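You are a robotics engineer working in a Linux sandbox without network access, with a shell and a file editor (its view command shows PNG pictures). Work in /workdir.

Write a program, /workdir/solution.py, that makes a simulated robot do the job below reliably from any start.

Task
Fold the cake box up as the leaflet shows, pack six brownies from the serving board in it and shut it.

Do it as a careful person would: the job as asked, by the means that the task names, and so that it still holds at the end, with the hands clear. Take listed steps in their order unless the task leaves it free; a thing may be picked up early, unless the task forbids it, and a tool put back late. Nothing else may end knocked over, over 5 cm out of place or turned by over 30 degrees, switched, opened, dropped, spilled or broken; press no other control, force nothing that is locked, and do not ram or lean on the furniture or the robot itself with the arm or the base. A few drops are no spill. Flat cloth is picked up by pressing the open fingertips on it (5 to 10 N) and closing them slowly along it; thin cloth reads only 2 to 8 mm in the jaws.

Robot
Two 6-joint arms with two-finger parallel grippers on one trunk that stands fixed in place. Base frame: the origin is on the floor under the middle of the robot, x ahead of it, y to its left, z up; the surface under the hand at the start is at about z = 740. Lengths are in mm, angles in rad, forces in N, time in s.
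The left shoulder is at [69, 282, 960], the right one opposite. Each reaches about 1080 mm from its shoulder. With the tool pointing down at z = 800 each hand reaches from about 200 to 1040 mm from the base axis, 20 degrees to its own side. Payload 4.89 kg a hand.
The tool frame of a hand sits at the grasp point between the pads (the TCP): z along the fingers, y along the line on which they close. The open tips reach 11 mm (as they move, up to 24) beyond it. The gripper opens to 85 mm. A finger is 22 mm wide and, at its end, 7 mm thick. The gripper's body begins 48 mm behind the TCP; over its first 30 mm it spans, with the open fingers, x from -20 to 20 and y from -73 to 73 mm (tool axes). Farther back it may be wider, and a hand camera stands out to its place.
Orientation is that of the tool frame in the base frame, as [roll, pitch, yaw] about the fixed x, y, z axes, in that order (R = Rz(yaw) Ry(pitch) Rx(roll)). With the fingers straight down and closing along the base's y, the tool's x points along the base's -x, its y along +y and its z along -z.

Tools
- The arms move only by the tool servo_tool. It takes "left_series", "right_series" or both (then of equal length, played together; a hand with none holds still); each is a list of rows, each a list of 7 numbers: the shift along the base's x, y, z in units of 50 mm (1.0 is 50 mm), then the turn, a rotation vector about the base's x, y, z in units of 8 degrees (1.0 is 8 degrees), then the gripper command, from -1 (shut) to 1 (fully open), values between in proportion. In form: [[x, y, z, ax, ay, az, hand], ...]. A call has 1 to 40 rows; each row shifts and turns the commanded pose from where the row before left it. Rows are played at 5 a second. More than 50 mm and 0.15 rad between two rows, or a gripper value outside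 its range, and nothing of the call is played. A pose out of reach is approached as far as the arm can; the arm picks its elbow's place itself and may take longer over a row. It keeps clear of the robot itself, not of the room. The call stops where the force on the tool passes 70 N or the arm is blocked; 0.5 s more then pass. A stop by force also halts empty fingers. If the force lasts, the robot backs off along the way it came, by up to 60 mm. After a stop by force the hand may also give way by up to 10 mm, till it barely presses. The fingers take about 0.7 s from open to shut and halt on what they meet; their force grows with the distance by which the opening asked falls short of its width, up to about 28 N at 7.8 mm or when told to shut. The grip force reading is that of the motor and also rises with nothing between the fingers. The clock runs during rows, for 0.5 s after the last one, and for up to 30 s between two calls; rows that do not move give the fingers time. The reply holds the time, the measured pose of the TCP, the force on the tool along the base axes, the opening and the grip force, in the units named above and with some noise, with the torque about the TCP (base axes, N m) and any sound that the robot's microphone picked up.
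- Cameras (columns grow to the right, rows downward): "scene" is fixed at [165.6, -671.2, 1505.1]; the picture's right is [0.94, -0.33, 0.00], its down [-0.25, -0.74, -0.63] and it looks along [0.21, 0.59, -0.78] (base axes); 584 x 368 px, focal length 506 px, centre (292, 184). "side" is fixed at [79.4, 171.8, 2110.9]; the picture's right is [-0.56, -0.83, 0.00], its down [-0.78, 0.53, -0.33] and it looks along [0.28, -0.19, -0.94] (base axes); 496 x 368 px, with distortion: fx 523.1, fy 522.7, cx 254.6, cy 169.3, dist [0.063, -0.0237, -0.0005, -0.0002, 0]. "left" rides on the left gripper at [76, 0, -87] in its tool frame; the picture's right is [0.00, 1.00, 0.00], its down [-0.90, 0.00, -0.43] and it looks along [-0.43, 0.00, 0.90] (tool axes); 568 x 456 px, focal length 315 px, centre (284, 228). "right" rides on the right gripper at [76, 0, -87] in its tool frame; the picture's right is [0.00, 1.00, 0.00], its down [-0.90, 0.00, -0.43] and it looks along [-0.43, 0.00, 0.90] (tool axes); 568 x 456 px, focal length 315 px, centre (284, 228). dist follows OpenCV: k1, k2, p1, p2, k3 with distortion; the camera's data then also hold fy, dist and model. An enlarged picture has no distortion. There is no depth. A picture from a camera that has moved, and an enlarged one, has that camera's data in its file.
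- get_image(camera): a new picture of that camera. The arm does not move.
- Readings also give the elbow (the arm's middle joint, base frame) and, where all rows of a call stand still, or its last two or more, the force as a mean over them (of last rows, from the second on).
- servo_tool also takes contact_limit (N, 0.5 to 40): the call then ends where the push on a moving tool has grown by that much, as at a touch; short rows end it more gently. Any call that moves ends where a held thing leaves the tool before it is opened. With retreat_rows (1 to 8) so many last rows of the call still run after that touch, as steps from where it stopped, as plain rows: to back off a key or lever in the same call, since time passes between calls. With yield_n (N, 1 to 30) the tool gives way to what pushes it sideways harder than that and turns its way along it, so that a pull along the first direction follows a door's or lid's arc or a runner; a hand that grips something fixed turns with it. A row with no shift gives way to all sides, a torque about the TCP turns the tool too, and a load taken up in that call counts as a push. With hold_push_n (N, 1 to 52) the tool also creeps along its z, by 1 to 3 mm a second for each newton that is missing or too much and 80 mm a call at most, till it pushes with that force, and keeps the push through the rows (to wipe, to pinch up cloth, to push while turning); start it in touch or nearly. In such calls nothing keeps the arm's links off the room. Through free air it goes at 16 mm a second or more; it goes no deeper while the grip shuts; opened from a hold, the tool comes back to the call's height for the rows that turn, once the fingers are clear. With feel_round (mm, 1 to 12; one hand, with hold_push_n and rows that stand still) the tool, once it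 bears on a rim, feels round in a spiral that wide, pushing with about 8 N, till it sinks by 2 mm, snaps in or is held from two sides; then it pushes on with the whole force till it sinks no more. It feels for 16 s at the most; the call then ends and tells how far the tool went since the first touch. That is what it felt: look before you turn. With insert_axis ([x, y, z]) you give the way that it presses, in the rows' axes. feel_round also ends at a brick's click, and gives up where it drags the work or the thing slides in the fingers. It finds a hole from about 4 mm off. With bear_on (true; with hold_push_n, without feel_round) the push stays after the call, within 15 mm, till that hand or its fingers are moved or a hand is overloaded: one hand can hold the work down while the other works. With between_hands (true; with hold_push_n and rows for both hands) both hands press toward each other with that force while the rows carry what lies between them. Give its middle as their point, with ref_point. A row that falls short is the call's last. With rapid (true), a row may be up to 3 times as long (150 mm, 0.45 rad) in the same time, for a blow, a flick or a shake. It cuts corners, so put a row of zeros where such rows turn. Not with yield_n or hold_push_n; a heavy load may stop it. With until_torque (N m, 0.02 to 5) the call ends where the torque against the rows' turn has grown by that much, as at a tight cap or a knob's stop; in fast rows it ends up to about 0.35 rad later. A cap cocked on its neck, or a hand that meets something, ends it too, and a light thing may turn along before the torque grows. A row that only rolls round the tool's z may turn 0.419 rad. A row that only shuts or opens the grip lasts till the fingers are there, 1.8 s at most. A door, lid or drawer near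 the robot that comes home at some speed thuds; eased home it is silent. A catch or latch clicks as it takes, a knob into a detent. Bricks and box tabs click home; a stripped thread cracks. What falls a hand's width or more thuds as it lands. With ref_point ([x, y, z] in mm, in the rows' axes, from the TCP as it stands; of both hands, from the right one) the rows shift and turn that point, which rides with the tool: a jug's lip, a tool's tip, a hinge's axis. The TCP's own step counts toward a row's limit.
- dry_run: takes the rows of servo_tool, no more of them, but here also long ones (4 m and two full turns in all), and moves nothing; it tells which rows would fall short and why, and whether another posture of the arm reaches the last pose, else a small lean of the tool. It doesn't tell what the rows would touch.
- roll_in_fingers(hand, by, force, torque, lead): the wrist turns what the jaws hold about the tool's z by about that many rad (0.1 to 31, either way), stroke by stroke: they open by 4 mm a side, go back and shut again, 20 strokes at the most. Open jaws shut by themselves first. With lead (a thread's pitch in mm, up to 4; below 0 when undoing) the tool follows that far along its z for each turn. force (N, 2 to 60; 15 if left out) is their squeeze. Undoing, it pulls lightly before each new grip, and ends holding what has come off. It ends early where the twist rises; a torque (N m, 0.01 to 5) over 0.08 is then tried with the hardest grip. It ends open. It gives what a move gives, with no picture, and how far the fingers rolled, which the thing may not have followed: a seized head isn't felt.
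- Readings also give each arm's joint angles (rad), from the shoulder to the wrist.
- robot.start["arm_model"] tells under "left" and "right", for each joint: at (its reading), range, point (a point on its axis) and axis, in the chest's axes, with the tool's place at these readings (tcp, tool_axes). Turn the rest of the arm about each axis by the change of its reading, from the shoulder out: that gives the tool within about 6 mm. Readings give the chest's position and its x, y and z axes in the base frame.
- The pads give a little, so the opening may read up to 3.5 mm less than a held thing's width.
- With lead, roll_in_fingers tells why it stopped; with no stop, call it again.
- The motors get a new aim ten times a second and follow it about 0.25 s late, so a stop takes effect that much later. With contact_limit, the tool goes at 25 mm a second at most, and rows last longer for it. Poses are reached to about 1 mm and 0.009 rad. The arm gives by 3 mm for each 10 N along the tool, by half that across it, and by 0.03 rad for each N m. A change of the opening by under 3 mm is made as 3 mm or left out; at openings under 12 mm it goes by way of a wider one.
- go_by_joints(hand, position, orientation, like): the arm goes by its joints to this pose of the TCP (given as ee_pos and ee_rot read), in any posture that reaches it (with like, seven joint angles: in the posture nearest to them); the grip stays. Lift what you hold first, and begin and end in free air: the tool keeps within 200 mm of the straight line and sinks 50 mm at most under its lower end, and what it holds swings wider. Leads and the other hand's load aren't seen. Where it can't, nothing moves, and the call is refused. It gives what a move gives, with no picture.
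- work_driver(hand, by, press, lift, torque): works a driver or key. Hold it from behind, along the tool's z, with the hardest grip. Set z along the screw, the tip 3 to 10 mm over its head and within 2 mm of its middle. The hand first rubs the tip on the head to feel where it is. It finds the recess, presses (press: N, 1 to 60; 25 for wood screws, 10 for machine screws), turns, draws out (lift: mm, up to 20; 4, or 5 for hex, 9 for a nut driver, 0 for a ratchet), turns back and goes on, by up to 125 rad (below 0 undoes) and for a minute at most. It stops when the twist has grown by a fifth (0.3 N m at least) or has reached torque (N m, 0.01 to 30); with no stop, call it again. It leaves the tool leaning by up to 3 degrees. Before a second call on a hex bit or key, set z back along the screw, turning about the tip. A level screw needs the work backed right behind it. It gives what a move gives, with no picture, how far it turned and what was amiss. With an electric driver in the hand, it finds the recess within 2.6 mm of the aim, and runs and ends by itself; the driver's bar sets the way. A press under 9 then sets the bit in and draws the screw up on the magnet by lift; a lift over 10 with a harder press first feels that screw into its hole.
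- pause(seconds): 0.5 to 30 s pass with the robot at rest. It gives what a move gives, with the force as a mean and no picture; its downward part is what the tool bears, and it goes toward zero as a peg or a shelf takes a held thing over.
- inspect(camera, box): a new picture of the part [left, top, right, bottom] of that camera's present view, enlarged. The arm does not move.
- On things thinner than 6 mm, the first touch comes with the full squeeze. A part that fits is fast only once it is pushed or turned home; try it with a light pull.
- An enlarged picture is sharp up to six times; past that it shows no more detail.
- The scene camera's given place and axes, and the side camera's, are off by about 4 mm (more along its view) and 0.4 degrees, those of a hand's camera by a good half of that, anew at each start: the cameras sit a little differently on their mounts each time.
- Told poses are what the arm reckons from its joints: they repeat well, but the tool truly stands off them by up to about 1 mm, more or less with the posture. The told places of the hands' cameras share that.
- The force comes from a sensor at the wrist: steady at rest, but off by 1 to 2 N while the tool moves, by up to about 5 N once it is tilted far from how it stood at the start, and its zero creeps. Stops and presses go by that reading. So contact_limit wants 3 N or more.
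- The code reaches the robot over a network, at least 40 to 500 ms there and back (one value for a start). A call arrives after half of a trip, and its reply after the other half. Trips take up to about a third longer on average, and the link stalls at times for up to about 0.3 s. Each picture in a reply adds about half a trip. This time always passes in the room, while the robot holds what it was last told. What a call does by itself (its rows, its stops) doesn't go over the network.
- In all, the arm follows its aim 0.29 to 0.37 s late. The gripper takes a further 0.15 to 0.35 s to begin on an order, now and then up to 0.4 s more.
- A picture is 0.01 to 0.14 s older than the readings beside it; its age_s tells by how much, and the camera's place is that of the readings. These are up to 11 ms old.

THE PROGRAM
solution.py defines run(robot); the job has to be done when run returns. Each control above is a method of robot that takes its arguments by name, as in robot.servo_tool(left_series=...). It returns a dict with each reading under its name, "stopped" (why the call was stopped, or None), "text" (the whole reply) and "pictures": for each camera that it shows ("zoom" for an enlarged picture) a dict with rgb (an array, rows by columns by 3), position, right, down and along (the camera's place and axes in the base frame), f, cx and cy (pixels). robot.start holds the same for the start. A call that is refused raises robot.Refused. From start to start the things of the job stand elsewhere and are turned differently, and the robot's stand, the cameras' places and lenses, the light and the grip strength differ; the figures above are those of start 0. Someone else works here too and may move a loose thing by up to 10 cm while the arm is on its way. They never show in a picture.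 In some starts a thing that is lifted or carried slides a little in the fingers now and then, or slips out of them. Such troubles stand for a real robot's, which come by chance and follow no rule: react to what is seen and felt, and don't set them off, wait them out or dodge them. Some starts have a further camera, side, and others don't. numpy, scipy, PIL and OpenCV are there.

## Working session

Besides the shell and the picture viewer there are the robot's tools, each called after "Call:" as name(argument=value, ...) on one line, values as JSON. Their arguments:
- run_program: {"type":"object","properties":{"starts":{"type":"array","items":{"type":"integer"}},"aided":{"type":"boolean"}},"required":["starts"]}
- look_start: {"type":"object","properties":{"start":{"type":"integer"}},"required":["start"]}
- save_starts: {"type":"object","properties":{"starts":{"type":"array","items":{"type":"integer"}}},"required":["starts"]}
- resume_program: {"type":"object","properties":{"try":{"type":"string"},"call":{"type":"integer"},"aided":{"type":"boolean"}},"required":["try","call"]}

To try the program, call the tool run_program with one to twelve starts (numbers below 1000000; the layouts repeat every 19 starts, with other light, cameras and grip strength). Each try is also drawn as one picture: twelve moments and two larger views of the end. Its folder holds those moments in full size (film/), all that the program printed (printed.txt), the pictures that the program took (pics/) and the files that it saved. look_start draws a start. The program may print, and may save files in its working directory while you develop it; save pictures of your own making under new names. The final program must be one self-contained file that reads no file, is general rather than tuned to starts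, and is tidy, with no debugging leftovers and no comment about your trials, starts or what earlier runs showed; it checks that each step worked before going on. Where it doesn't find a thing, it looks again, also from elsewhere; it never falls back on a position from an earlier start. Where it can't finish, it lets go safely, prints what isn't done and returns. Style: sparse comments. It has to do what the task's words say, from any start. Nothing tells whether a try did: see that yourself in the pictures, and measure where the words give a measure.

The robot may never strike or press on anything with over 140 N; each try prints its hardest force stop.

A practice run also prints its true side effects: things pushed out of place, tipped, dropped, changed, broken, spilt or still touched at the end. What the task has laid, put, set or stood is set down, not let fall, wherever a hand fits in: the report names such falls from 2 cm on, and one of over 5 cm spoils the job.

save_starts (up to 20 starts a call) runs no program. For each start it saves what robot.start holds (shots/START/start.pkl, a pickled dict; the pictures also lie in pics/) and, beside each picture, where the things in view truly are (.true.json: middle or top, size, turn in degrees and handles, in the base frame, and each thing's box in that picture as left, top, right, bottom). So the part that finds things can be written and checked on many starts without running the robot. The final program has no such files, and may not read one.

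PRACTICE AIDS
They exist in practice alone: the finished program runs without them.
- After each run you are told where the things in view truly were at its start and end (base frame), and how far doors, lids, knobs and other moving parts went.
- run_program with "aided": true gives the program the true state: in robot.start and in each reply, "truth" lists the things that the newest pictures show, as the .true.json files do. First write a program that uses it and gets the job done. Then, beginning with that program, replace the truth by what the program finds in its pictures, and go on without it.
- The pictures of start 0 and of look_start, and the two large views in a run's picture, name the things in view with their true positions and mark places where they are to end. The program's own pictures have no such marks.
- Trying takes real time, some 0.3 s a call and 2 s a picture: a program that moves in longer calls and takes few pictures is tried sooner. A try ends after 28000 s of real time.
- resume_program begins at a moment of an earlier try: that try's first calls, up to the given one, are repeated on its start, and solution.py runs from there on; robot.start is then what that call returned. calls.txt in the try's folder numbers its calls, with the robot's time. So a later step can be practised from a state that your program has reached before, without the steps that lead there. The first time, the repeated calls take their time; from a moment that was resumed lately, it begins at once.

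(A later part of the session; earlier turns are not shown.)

```bash
cd /workdir; sed -n 1,420p dev/p2.py
```

```text
# ---------------------------------------------------------------- the job


class FrontPlane:
    """Poses of the hand by points (u, z), where u is measured out from the front wall's hinge."""

    def __init__(self, box, x=0):
        self.frame = box.shifted(x, FRONT_HINGE)

    def pose(self, u, z, lean=0, opening=0):
        return self.frame.pose([0, -u, z], opening, lean)

    def at_crease(self, wall, lean, off, opening=0):
        """The fingertips `off` short of the crease at the top of the wall, which stands at the angle `wall`."""
        return self.pose(*polar(WALL, wall) + (0, CARD / 2) + polar(off, 90 + lean), lean, opening)

    def astride(self, inner, outer):
        return self.frame.jaws(*((-u, z) for u, z in (inner, outer)))

    def from_outside(self, outer, opening=84, slant=130):
        return self.astride(outer + polar(opening, slant), outer)

    def from_inside(self, lean, opening):
        """The outer finger leaning over the top of the upright wall."""
        outer = (0, 41) + polar(26, lean - 90)
        return self.astride(outer - polar(opening, lean), outer)


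class Job:
    """`front` is the hand at the box's front end, `rear` the one at its lid."""

    SPOTS = [(x, y) for y in (-29, 31) for x in (46, 0, -46)]

    def __init__(self, robot):
        self.robot, readings = robot, dict(robot.start)
        self.hands = [Hand(robot, name, readings) for name in ("left", "right")]
        self.hands[0].other, self.hands[1].other = self.hands[::-1]
        self.front = self.rear = self.box = self.board = None
        self.headroom = 70

    # Looking

    def scene(self):
        return View(self.robot.get_image(camera="scene")["pictures"]["scene"])

    def rest_pose(self, hand):
        """High up and near the hand's shoulder, swung out from the box."""
        shoulder = hand.arm.points[0]
        heading = bearing(self.box.origin - shoulder) + 35 * np.sign(shoulder[1])
        return self.box.pose([*self.box.from_base(shoulder + [*polar(400, heading), 0])[:2], 300])

    def step_aside(self, hand):
        hand.travel(self.rest_pose(hand), self.headroom)

    def look(self, hand, y, x=-5, height=210, turn=0):
        """A view of a place from above, or aslant where the arm is too short for that."""
        toward = unit([*self.box.from_base(hand.arm.points[0])[:2] - (x, y), 0])
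        poses = [self.box.pose([x, y, height] + toward * height * sin(lean), 0, lean, toward, [*polar(1, turn), 0])
                 for lean in (0, 8, 16, 24, 32)]
        hand.travel(max(poses, key=lambda pose: hand.ease([pose])), self.headroom)
        return hand.view()

    def locate(self, hand, edges, y=None):
        """Find the box anew by some of its edges, seen from over y or the hand's own end. Returns the view."""
        if y is None:
            y = -70 if hand is self.front else 130
        for x, height in ((-5, 210), (-5, 210), (-45, 280), (35, 280), (-5, 210)):
            view = self.look(hand, y, x, height)
            frame, _, seen = fit([view], self.box, edges)
            if firmness(edges, seen) >= 8:
                self.box = frame
                return view
            frame = search([view, self.scene()], edges, self.box, 130, range(-45, 46, 3))[1]
            frame, _, seen = fit([view], frame, edges)
            if firmness(edges, seen) >= 8:
                self.box = frame
        raise Stuck("the box is not to be seen")

    def lies_flat(self, view, edges):
        return find_edges(view, self.box, edges, 2)[0].mean() > 0.4

    def survey(self):
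        ahead = Frame(600, 0, 90)
        for x, turn in ((-170, 0), (-110, 40), (-110, -40)):
            for hand, y in zip(self.hands, (190, -190)):
                hand.travel(ahead.pose([x, y, 370], camera=[*polar(-1, turn), 0]), 300)
            views = [self.scene()] + [hand.view() for hand in self.hands]
            score, blank = search(views, BLANK, ahead, 420, range(0, 360, 3))
            brownies = [found.origin for view in views for found in find_brownies(view, lambda _: BOARD_HEIGHT)
                        if np.linalg.norm(found.origin - blank.origin) < 500]
            if score > 0.45 and len(brownies) > 2:
                break
        else:
            raise Stuck("the blank and the brownies are not to be seen")
        side = -np.sign(blank.from_base(np.median(brownies, 0))[0])
        self.box = Frame(*blank.origin[:2], blank.heading, side)
        self.front, self.rear = self.hands if side > 0 else self.hands[::-1]

        views = []
        for hand in self.hands:
            hand.travel(self.rest_pose(hand), 300)
        for hand, y in ((self.rear, 110), (self.front, 30)):
            self.step_aside(hand.other)
            views += self.calibrate(hand, y)
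        self.find_board(views)

    def calibrate(self, hand, y):
        """Find how the hand's camera really sits, from views of the blank with the wrist turned."""
        for _ in range(3):
            views = [self.locate(hand, BLANK, y)]
            views += [self.look(hand, y, turn=turn) for turn in (45, -45)]
            frame, error, _ = fit(views, self.box, BLANK, calibrate=True)
            if sum(firmness(BLANK, find_edges(view, frame, BLANK, 2)[0]) >= 8 for view in views) >= 2:
                self.box, hand.camera_error = frame, error
                return views
        raise Stuck("the views of the blank do not agree")

    def find_board(self, views):
        """The frame of the row of brownies."""
        places = []
        for extra in (None, (-90, -60), (-90, 80), (-20, 0)):
            if extra:
                views = [self.look(self.front, extra[1], extra[0], 280)]
            for view in views:
                for found in find_brownies(view, lambda _: BOARD_HEIGHT):
                    if all(np.linalg.norm(found.origin - place) > 30 for place in places):
                        places.append(found.origin)
            lines = [Frame(*a[:2], bearing(b - a)) for a in places for b in places if a is not b]
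            row = max(([p for p in places if abs(line.from_base(p)[0]) < 15] for line in lines), key=len, default=[])
            if len(row) >= 6:
                break
        if len(row) < 4:
            raise Stuck("the serving board is not to be seen")
        middle = np.mean(row, 0)
        heading = bearing(np.linalg.svd(row - middle)[2][0])
        self.board = Frame(*middle[:2], self.box.heading + wrap(heading - self.box.heading, 180), self.box.side)

    # Holding and bending

    def holding(self, x, y, toward, lean=33, level=CARD):
        """The closed fingers on the card, leaning out of the other hand's way."""
        return self.box.pose([x, y, level], 0, lean, toward, np.cross(toward, UP) * np.sign(toward[1]))

    def hold(self, hand, pose, force):
        hand.travel(raised(pose, 55))
        if hand.move(raised(pose, 9), step=5, contact_limit=5) or not hand.touch(raised(pose, -6)):
            hand.let_go()
            return False
        hand.press(force)
        return True

    def hold_and_locate(self, hand, edges, hold, force, look_at=None):
        """Pin the box down, then have the other hand see where it lies."""
        for _ in range(3):
            self.step_aside(hand.other)
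            pose = self.holding(*hold)
            held = self.hold(hand, pose, force)
            self.locate(hand.other, edges, look_at)
            if held and np.linalg.norm(tip_of(self.holding(*hold)) - tip_of(pose)) < 12:
                return
            hand.let_go()
        raise Stuck("the box could not be held down")

    def beside(self, hinge, out, camera=NEAR, level=0):
        """Poses by (r, z) that put the narrow side of the closed fingers at r out from a hinge."""
        return lambda r, z: self.box.pose(hinge + out * (r + FINGER) + UP * (z + level), camera=camera)

    def camera_side(self, hand, *places):
        """The side, front or back, on which the camera suits the arm better when the hand is turned across."""
        return max((BACK, -BACK), key=lambda camera: hand.ease([self.box.pose(p, camera=camera) for p in places]))

    def fold_panel(self, hand, hinge, out, width, tail, times=1, camera=NEAR):
        """Raise a flat panel by friction on its edge, then bend it on through the points of `tail`."""
        at = self.beside(hinge, out, camera)
        hand.travel(at(width + 6, 5))
        idle = hand.force()
        on_table = hand.touch(at(width + 6, -5))
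        if on_table:
            at = self.beside(hinge, out, camera, hand.tip()[2] - TABLE)
        low = 0.3 if on_table else -5
        # The first stroke slips off, but leaves the edge high enough for the second.
        hand.move(at(width + 6, low), at(width, low), at(width - 10, low - 0.3),
                  *(at(width * cos(a) - 11, width * sin(a)) for a in (6, 12, 18, 24)),
                  at(width + 6, 0.45 * width), at(width + 6, 0.6), step=3.5)
        hand.move(at(width + 1, 0.5), at(width - 7, 0), *self.arc(at, width, range(12, 61, 6)),
                  at(0, 0.68 * width), step=3)
        risen = (hand.force() - idle) @ self.box.axes @ out > 2
        for _ in range(times if risen else 0):
            hand.move(*(at(*point) for point in tail), step=4, rest=2)
            hand.move(*(at(*point) for point in tail[::-1]), at(14, 0.7 * width), step=8)
        hand.move(at(25, 0.75 * width), at(25, 70), step=10)
        return risen

    @staticmethod
    def arc(at, width, angles):
        return [at(width * cos(a) - 7 * min(1, (90 - a) / 50), width * (sin(a) - 0.1) - 1.5) for a in angles]

    # The steps

    def fold_side(self, s):
        edges = np.r_[FRONT, SLOTS, LID, BACK_WALL, side_outline(-1)]

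        def roles(end):
            """The working hand, the middle of the hinge for it, and the place and lean of the other hand."""
            return (self.rear if end > 0 else self.front, NEAR * SIDE_HINGE * s + BACK * 15 * end,
                    (-42 * s, -30 * end, -BACK * 0.9 * end - NEAR * 0.3 * s))

        def ease(hand, hinge, hold):
            at = self.beside(hinge, NEAR * s)
            return hand.ease([at(SIDE_WIDTH + 6, 70), at(SIDE_WIDTH + 6, 0), at(-28, 10)], self.holding(*hold))

        hand, hinge, hold = max(map(roles, (-1, 1)), key=lambda plan: ease(*plan))
        self.hold_and_locate(hand.other, edges, hold, 50)
        for _ in range(3):
            risen = self.fold_panel(hand, hinge, NEAR * s, SIDE_WIDTH,
                                    [(-10, 27), (-21, 26), (-27, 19), (-28, 10)], 4)
            view = self.locate(hand, edges)
            if risen and not self.lies_flat(view, side_outline(s)):
                hand.other.let_go()
                return
        raise Stuck("a side did not come up")

    def work_place(self):
        """A place beside the board, with room for a finger between, where both arms work at ease."""
        front, rear = self.front, self.rear

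        def ease(box):
            corners = [box.pose([x, -105, z]) for x, z in ((135, 70), (135, 10), (-135, 10))]
            return min(0.55, front.ease([*corners, FrontPlane(box).from_outside((60, 8))], self.rest_pose(rear)),
                       rear.ease([box.pose([-135, 105, 70]), box.pose([0, 335, 0]),
                                  *(box.pose([0, 312, z], 0, 35) for z in (40, 150))], self.rest_pose(front)))

        reach = (-10, -190) if self.box.side > 0 else (0, -50)
        return max((self.board.shifted(BOARD_WIDTH / 2 + 36 + SIDE_HINGE + SIDE_WIDTH, y)
                    for y in np.linspace(*reach, 10)), key=ease)

    def slide_blank(self):
        """Take the blank by its raised side and draw it to the work place."""
        goal, grip = self.work_place(), [SIDE_HINGE, 0, 16]
        edges = np.r_[FRONT, SLOTS, LID, side_outline(-1)]
        hand, camera = max(((hand, camera) for hand in self.hands for camera in (-BACK, BACK)), key=lambda plan: plan[0].ease(
            [frame.pose(grip, camera=plan[1]) for frame in (self.box, goal)], self.rest_pose(plan[0].other)))
        self.step_aside(hand.other)
        for _ in range(4):
            self.locate(hand, edges, 30)
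            turn, shift = wrap(goal.heading - self.box.heading), goal.origin - self.box.origin
            if abs(turn) < 2 and np.linalg.norm(shift) < 6:
                return
            frames = [self.box]
            for k in np.linspace(0, 1, 9):
                frame = Frame(*(self.box.origin + k * shift)[:2], self.box.heading + k * turn, goal.side)
                gap = self.board.from_base(frame.to_base(BLANK[:, :3]))[:, 0].min() - BOARD_WIDTH / 2
                origin = frame.origin + self.board.axes[:, 0] * max(0, 15 - gap)
                frames.append(Frame(*origin[:2], frame.heading, goal.side))
            hand.travel(self.box.pose([SIDE_HINGE + 3, 0, 60], 40, camera=camera))
            if not hand.move(self.box.pose(np.add(grip, NEAR * 3), 40, camera=camera), step=5, contact_limit=5):
                hand.move(self.box.pose(grip, camera=camera), step=1, rest=4)
                hand.move(*(frame.pose(grip, camera=camera) for frame in frames), step=8, rest=2)
                hand.move(hand.offset(0, 24), rest=3)
                self.box = goal
            hand.move(hand.offset(UP * 50), step=15)
        raise Stuck("the blank could not be drawn clear of the board")

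    def fold_sides(self):
        self.fold_side(1)
        self.slide_blank()
        self.fold_side(-1)

    def fold_ear(self, hand, s, end):
        """Sweep a finger round the ear's hinge, rising so that the ear's tip does not drag on the floor."""
        way = [(135, 92, 12), (125, 104, 12)]
        for a in (*range(-10, 160, 20), 160):
            along, across = polar(28, a + 90), polar(1, a)
            way.append((*EAR_HINGE + along + (1.5 + np.abs(across) @ [FINGER, 8]) * across,
                        np.interp(a, (30, 110), (12, 18))))
        way = [self.box.pose([s * x, end * y, z]) for x, y, z in way]
        hand.travel(way[0])
        if not hand.move(*way, step=6, contact_limit=10):
            hand.move(*way[:-6:-1], step=10)
        hand.move(hand.offset(self.box.axes @ [0, 4 * end, 52]), step=10)
        if end < 0:
            # The ear has drawn its side outward; the side has to stand upright for the front wall.
            at = self.beside(NEAR * SIDE_HINGE * s - BACK * 50, NEAR * s)
            hand.travel(at(24, 27))
            hand.move(at(-2, 27), at(15, 27), at(15, 70), step=6)

    def ear_is_in(self, view, s, end):
        """The ear's fluted top edge shows along the end of the tray."""
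        ears = [self.box.shifted(s * SIDE_HINGE, end * EAR_HINGE, turn * s * end * self.box.side)
                for turn in (-15, -9, -3, 3)]
        lines = np.vstack([ear.patch(-s * np.arange(6, 37), np.arange(-6, 7), 40) for ear in ears])
        light = np.log(view.sample(view.rgb, lines).sum(2))
        return np.median(np.abs(light[:, 6:] + light[:, :-6] - 2 * light[:, 3:-3]), 1).max() > 0.22

    def fold_ears(self):
        for hand, end, edges, wall, y, force in ((self.rear, 1, LID, BACK_WALL, -45, 25),
                                                 (self.front, -1, np.r_[FRONT, SLOTS], FRONT_WALL, 50, 40)):
            self.hold_and_locate(hand.other, edges, (0, y, -BACK * end), force)
            out = (-end, end)
            for _ in range(3):
                for s in out:
                    self.fold_ear(hand, s, end)
                view = self.locate(hand, np.r_[edges, wall])
                out = [s for s in out if not self.ear_is_in(view, s, end)]
                if not out:
                    break
            else:
                raise Stuck("an ear did not turn in")
            if hand is self.rear:
                self.front.let_go()

    def lift_front_edge(self):
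        """Stroke the inner wall's edge upward, till it stays high enough for a finger to pass under it."""
        hand = self.front
        camera = self.camera_side(hand, [0, -190, 0], [0, -150, 30])
        at = self.beside(BACK * FRONT_HINGE, -BACK, camera)
        hand.travel(at(90, 5))
        if hand.touch(at(90, -5)):
            at = self.beside(BACK * FRONT_HINGE, -BACK, camera, hand.tip()[2] - TABLE)
        hand.move(at(90, 0.3), at(76, 0), *(at(*polar(76 - 0.15 * a, a)) for a in range(5, 41, 5)),
                  at(92, 48), at(90, 1), step=4)
        hand.move(at(83, 1), at(80, 4), at(76, 14), at(70, 24), at(66, 28), step=4, rest=1)
        hand.move(at(90, 26), at(95, 70), step=8)

    def crease_front(self):
        """Bend the crease at the wall's top far over, with the jaws as a splint on the crease next to it."""
        hand = self.front
        for _ in range(3):
            self.lift_front_edge()
            plane = max((FrontPlane(self.box, x) for x in (0, 40, -40)), key=lambda plane: min(
                0.6, hand.ease([plane.from_outside((88, 8)), plane.at_crease(3, 38, 4)])))
            hand.move(plane.from_outside((88, 50)), plane.from_outside((88, 8)), rest=2)
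            if not hand.move(*map(plane.from_outside, ((50, 8), (41, 12), (32, 15))), step=4, contact_limit=16):
                hand.move(plane.from_outside((30, 21), 40), plane.from_outside((30, 25), 20), step=1.5, rest=2)
                hand.move(plane.at_crease(40, -50, -1, 8), plane.at_crease(40, -50, -1), step=1, rest=4)
                if hand.read("gripper_width") > 1.5:
                    break
            hand.move(plane.from_outside((88, 25)), plane.from_outside((88, 50)), step=8)
        else:
            raise Stuck("the front wall did not come up")
        hand.move(*(plane.at_crease(40, lean, -1) for lean in range(-45, 1, 5)),
                  *(plane.at_crease(wall, 0, 0) for wall in (30, 20, 10, 3)), step=3)
        hand.move(*(plane.at_crease(3, lean, lean / 10) for lean in range(2, 39, 4)), rest=2)
        hand.move(*(plane.at_crease(wall, 32 - wall / 4, 5) for wall in range(10, 61, 10)),
                  plane.at_crease(45, 10, 5), step=4)
        hand.move(hand.offset(0, 50), rest=3)
        hand.move(plane.pose(25, 100, 0, 64), step=15)

    def roll_front(self):
        """One finger raises the front wall, the other rolls the inner wall over the ears till its tabs click in."""
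        hand, plane = self.front, FrontPlane(self.box)
        self.crease_front()
        hand.clicks = 0
        for attempt in range(3):
            hand.move(plane.from_outside((85, 60), 84, 145), rest=3)
            hand.move(*map(plane.from_outside, ((48, 9), (30, 11), (18, 19), (1, 27))),
                      plane.from_outside((0, 33), 84, 124), step=5, rest=2)
            # The second finger passes over the inner wall's edge and bears on its face.
            hand.move(plane.from_outside((0, 33), 42, 124), step=3, rest=3)
            for inner, z in (((-22, 55), 31), ((-24, 44), 27), ((-25, 33), 22), ((-25, 22), 19)):
                hand.move(plane.astride(inner, (0, z)), step=3, rest=3)
            # Closing aslant lifts the tabs over the floor; they spring into their slots as the jaws open.
            lean = 19 + 3 * attempt
            hand.move(plane.from_inside(8, 31), step=1, rest=3)
            for opening in (30, 25, 20, 15, 10):
                hand.move(plane.from_inside(lean, opening), step=1, rest=3)
            hand.move(plane.from_inside(lean, 24), plane.pose(-3.5, 19, 0, 30), step=1, rest=3)
            hand.move(plane.pose(-3.5, 70, 0, 30), step=15)
            hand.move(plane.pose(-5, 70), rest=4)
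            hand.move(plane.pose(-5, 30), step=3, contact_limit=20)
            hand.move(plane.pose(-5, 90), step=15)
            if hand.clicks >= 2:
                self.rear.let_go()
                return
        raise Stuck("the tabs did not click into their slots")

    def fold_back_wall(self):
        """Hold the back wall down and tip the tray up against it."""
        hand = self.front
        self.hold_and_locate(self.rear, RIM, (0, 110, BACK), 30)

        def place(angle, gap=-4):
            y, z = (BACK_HINGE, 1.5) + polar(174.6 + gap, 180 - angle) + polar(24, 90 - angle)
            return [0, y - FINGER, z]

        camera = self.camera_side(hand, *map(place, (0, 45, 90)))

        def at(*where):
            return self.box.pose(place(*where), camera=camera)

        hand.travel(at(0, 12))
        idle = hand.force()
        hand.move(*map(at, range(0, 91, 5)), step=8)
        bent = np.linalg.norm(hand.force() - idle) > 2
        hand.move(*map(at, range(80, 39, -10)), at(40, 25), step=8)
        hand.move(self.box.pose([0, -60, 220], camera=camera))
        self.rear.let_go(step=2)
        self.rear.move(self.rear.offset(UP * 10), step=2)
        self.rear.move(self.rear.offset(self.box.axes @ [0, 60, 120]), step=15)
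        self.headroom = 170
        if not bent:
            raise Stuck("the back wall was not folded")

    def fold_lid(self):
        """Press the lid back on the table, which tips the tray up, and fold its wings and flap."""
        front, rear = self.front, self.rear

        def on_lid(angle):
            return self.box.pose([0, *(BACK_HINGE, 7) + polar(78, angle)], 0, 33, -BACK)

        self.step_aside(rear)
        front.move(self.box.pose([0, 100, 160], 0, 33, -BACK), on_lid(50))
        front.move(*map(on_lid, (35, 25, 15, 5)), step=5)
        if not front.touch(front.offset(UP * -17)):
            raise Stuck("the lid could not be held down")
        front.press(50)
        wing = [(-8, 21), (-17, 20), (-23, 15), (-26, 9), (-28, -1)]
        panels = [(wing_outline(s), NEAR * WING_HINGE * s + BACK * 220, NEAR * s, WING_WIDTH, wing) for s in (-1, 1)]
```

```bash
cd /workdir; sed -n '421,$p' dev/p2.py
```

```text
        panels.append((FLAP, BACK * FLAP_HINGE, BACK, FLAP_WIDTH, [(-4, 20)]))
        self.locate(rear, LID, 290)
        for edges, hinge, out, width, tail in panels:
            camera = self.camera_side(rear, hinge + out * 50, hinge) if edges is FLAP else NEAR
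            if not any(self.fold_panel(rear, hinge, out, width, tail, 1, camera) for _ in range(3)):
                raise Stuck("a wing or the flap did not come up")
        self.step_aside(rear)
        front.let_go(step=4)
        front.move(*map(on_lid, (25, 35, 45)), self.box.pose([0, 90, 130], 0, 33, -BACK), step=6)
        # The lid may outweigh the tray and leave it tipped up.
        front.move(self.box.pose([0, 40, 130]))
        front.move(self.box.pose([0, 40, CARD + 3]), step=5, contact_limit=4)
        front.move(self.box.pose([0, 40, 130]), step=20)

    def floor(self, point):
        """The level of what lies under a point."""
        if (np.abs(self.box.from_base(point)[:2]) < SIDE_HINGE).all():
            return CARD
        on_board = (np.abs(self.board.from_base(point)[:2]) < (BOARD_WIDTH / 2, BOARD_LENGTH / 2)).all()
        return BOARD_HEIGHT if on_board else 0

    def no_room(self, place, brownies):
        """A wall or another brownie is where the open fingers would go."""
        fingers = place.patch((-FINGER, FINGER), np.r_[-42:-25:4, 26:43:4], 0)
        walls = np.abs(np.abs(self.box.from_base(fingers)[..., :2]).max(2) - SIDE_HINGE)
        return walls.min() < 4 or any(
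            np.abs(other.from_base(fingers[1:-1])[..., :2]).max(2).min() < BROWNIE / 2 for other in brownies)

    def plan_grip(self, brownie, others, goal):
        """The hand, its lean and the brownie's frame, turned so that the fingers close along its y."""
        def merit(hand, lean, turn):
            place = brownie.squared_to(self.box, turn)
            poses = [place.grip(90, 52, lean), place.grip(10, 52, lean), goal.grip(70, 46, lean)]
            return (hand.ease(poses, self.rest_pose(hand.other))
                    - (lean + abs(turn)) / 100 - 2 * self.no_room(place, others))

        hand, lean, turn = max(product((self.front, self.rear), (0, 16), (0, 90, -90)),
                               key=lambda plan: merit(*plan))
        return hand, lean, brownie.squared_to(self.box, turn)

    def pick(self, hand, lean, place, opening):
        """Grip the brownie near a place. Returns where it stands and on what level, or None."""
        over = place.grip(90, 52, lean)
        inward = unit((hand.arm.points[0] - over[0]) * (1, 1, 0))
        hand.travel((over[0] + inward * 80 + UP * 80, *over[1:]), self.headroom)
        hand.move(over, rest=2)
        seen = [brownie for brownie in find_brownies(hand.view(), self.floor)
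                if np.linalg.norm(brownie.origin - place.origin) < 30]
        if not seen:
            return None
        place, level = seen[0].squared_to(place), self.floor(seen[0].origin)
        hand.move(place.grip(level + 35, 52, lean))
        if hand.move(place.grip(level + 5, 52, lean), step=4, contact_limit=4):
            if hand.tip()[2] > TABLE + BOARD_HEIGHT + 7:
                hand.move(hand.offset(UP * 40))
                return None
            level = BOARD_HEIGHT
        # Cake dents easily: close in small steps, to just under its width.
        hand.move(*(place.grip(level + 5, opening + gap, lean) for gap in (9.6, 6.4, 3.2, 0)), rest=4)
        for _ in range(3):
            hand.wait()
            if hand.read("gripper_width") < BROWNIE + 0.5:
                break
        return place, level

    def rim_in_place(self, view):
        """The front wall's top edge shows wherever the picture's border and the fingers allow."""
        in_view = view.sample(view.light, self.box.to_base([FRONT_RIM[:, :3]])) > view.wood_light - 1
        return find_edges(view, self.box, FRONT_RIM, 4)[0].sum() >= 0.4 * in_view.sum()

    def carry(self, hand, lean, place, level, spot):
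        """Set the held brownie down on a spot, or back on its place if the box is no longer there."""
        def set_down(place, level):
            hand.move(place.grip(level + 5.3, opening, lean), step=3, rest=2, contact_limit=4)
            return hand.tip()[2] < TABLE + level + 20

        opening, goal = hand.aim[2], self.box.shifted(*spot)
        x, y, _ = self.box.from_base(place.origin)
        round_the_lid = [self.box.shifted(np.sign(x) * 140, spot[1])] if y > 60 else []
        way = [frame.grip(53, opening, lean) for frame in (place, *round_the_lid, goal)]
        hand.move(*way, step=20, rest=1)
        if not (self.rim_in_place(hand.view()) and set_down(goal, CARD)):
            hand.move(*way[::-1], step=20, rest=1)
            set_down(place, level)
        hand.move(hand.offset(0, 46), rest=3)
        hand.move(hand.offset(UP * 60), step=20)

    def loose_brownies(self, view):
        """The brownies in a view that are neither on a spot in the box nor among other people's things."""
        def loose(place):
            x, y, _ = self.board.from_base(place)
            gaps = np.linalg.norm(self.box.from_base(place)[:2] - np.array(self.SPOTS), axis=1)
            return abs(y) < BOARD_LENGTH / 2 + 110 and x > -130 and gaps.min() > 9

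        return [brownie for brownie in find_brownies(view, self.floor) if loose(brownie.origin)]

    def seek_brownies(self):
        middle = self.box.from_base(self.board.origin)[1]
        for x, y in ((-135, middle), (-135, middle - 150), (-135, middle + 150), (30, -150), (130, 50), (30, 200)):
            hand = max((self.front, self.rear),
                       key=lambda hand: hand.ease([self.box.pose([x, y, 170])], self.rest_pose(hand.other)))
            self.step_aside(hand.other)
            found = self.loose_brownies(self.look(hand, y, x))
            if found:
                return found
        raise Stuck("no more brownies are to be seen")

    def pack(self):
        hand, waiting = self.front, []
        for attempt in range(14):
            view = self.locate(hand, RIM, 0)
            free = [spot for spot in self.SPOTS if not self.filled(view, spot)]
            if not free:
                return
            strays = [brownie for brownie in self.loose_brownies(view) if self.floor(brownie.origin) == CARD]
            waiting = waiting or strays or self.seek_brownies()
            waiting.sort(key=lambda brownie: self.box.from_base(brownie.origin)[1])
            brownie = strays[0] if strays else waiting[0]
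            waiting = [other for other in waiting if other is not brownie]
            hand, lean, place = self.plan_grip(brownie, waiting + find_brownies(view, self.floor),
                                               self.box.shifted(*free[0]))
            self.step_aside(hand.other)
            misses = max(0, attempt + len(free) - len(self.SPOTS))
            held = self.pick(hand, lean, place, BROWNIE - min(3, 1.5 + 0.4 * misses))
            if held:
                self.carry(hand, lean, *held, free[0])
            else:
                waiting = []
        raise Stuck("not all brownies could be packed")

    def filled(self, view, spot):
        top = self.box.patch(*np.add.outer(spot, np.arange(-12, 13, 3)), CARD + BROWNIE_HEIGHT)
        return view.sample(view.brownie_map().astype(np.float32), top).mean() > 0.5

    def shut(self):
        """The rear hand swings the lid over and backs the box up; the front hand steers the flap in."""
        front, rear = self.front, self.rear
        back_hinge, lid_hinge = np.array([BACK_HINGE, 1.5]), np.array([BACK_HINGE, 1.5 + WALL])

        def on_lid(angle, along, off):
            return lid_hinge + polar(along, angle) + polar(off, angle - 90)

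        def finger(tip, opening=0, lean=35):
            """One fingertip's inner corner at `tip`, the other on the side to which the hand leans."""
            return self.box.pose([0, *tip + np.sign(lean) * polar(opening / 2, -lean)], opening, lean)

        def on_corner(gap, flap, down=26, squeeze=0, off=0):
            """One finger on the lid, which stands `gap` open, the other `down` the flap, bent by `flap`."""
            hinge = on_lid(180 - gap, LID_LENGTH, off)
            return self.box.jaws(on_lid(180 - gap, LID_LENGTH - 30, off + 1.5),
                                 hinge + polar(down, 180 - gap + flap) + polar(1.5 - squeeze, 90 - gap + flap))

        self.hold_and_locate(front, RIM, (0, -77, -BACK, 42, 46), 25, look_at=60)
        rear.travel(finger((312, 40)), self.headroom)
        rear.move(*(finger(back_hinge + polar(185, a) + (8 * a / 90, 0)) for a in range(10, 91, 4)), step=12)
        rear.move(*(finger(on_lid(a, 190 - a / 2, 8)) for a in range(94, 123, 4)), step=8)
        rear.move(*(finger(on_lid(a, along, off), opening) for a, along, off, opening in (
            (128, 120, 7, 20), (134, 105, 6, 45), (140, 88, 4, 70), (146, 72, 3, 82), (149, 60, 2, 82))), step=5)
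        front.move(*(front.offset(self.box.axes @ shift) for shift in ((0, 0, 30), (0, -30, 38), (0, -60, 86))), step=8)
        front.move(front.aim, rest=2)
        front.aim = (*front.measured(), 0)
        # The rear hand's second finger now stands behind the back wall and keeps the box in place.
        rear.move(self.box.jaws(on_lid(156, 60, 1.5), (95, 25)), self.box.jaws(on_lid(158, 60, 1.5), (87, 25)), step=3)
        for gap in (19, 17, 15):
            front.move(on_corner(22, 35, off=50), on_corner(22, 35, off=10), rest=2)
            idle = front.force()
            front.move(on_corner(gap + 2, 35), on_corner(gap + 1, 50), step=3)
            for pose in ((gap, 65, 26, 1), (gap, 80, 26, 2), (gap - 1, 100, 22, 4)):
                front.move(on_corner(*pose), step=2, rest=2)
            if (idle - front.force()) @ self.box.axes[:, 1] > 1.5:
                break
        for gap in (13, 9):
            front.move(on_corner(gap, 103, 18, 5), step=2, rest=2)
        front.move(finger(on_lid(171, 133, 1.5), 60, -5), step=3, rest=2)
        front.move(finger(on_lid(180, 133, -0.5), 60, -5), step=2, rest=2)
        front.move(front.offset(UP * 42), step=4)
        rear.move(self.box.jaws(on_lid(158, 60, 1.5), (100, 25)), step=6)
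        rear.move(rear.offset(UP * 80), step=6)
        self.step_aside(rear)
        if not self.is_shut():
            raise Stuck("the lid did not stay shut")

    def is_shut(self):
        """No brownie shows from above, and from behind the lid is seen to end short of the front wall."""
        view = self.look(self.front, 0)
        if any(self.filled(view, spot) for spot in self.SPOTS):
            return False
        self.step_aside(self.front)
        self.rear.travel(self.box.pose([-40, 150, 110], 0, 35), self.headroom)
        view = self.rear.view()
        self.step_aside(self.rear)
        lines = self.box.patch(np.arange(-70, 71, 4), np.arange(-92, -65), 43)
        profile = np.median(np.log(view.sample(view.rgb, lines)), 1)
        return np.abs(profile[3:] - profile[:-3]).max() > 0.18

    def steps(self):
        return [("finding the things", self.survey), ("the sides", self.fold_sides), ("the ears", self.fold_ears),
                ("the front wall", self.roll_front), ("the back wall", self.fold_back_wall),
                ("the lid's wings and flap", self.fold_lid), ("packing", self.pack), ("shutting", self.shut)]


def run(robot):
    job = Job(robot)
    steps = job.steps()
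    for done, (_, step) in enumerate(steps):
        try:
            step()
        except (Stuck, robot.Refused) as trouble:
            for hand in job.hands:
                with suppress(Stuck, robot.Refused):
                    hand.withdraw()
            print(f"Stopped, as {trouble}. Not done: {', '.join(name for name, _ in steps[done:])}.")
            return
    print("The box is folded, packed with six brownies and shut.")
```

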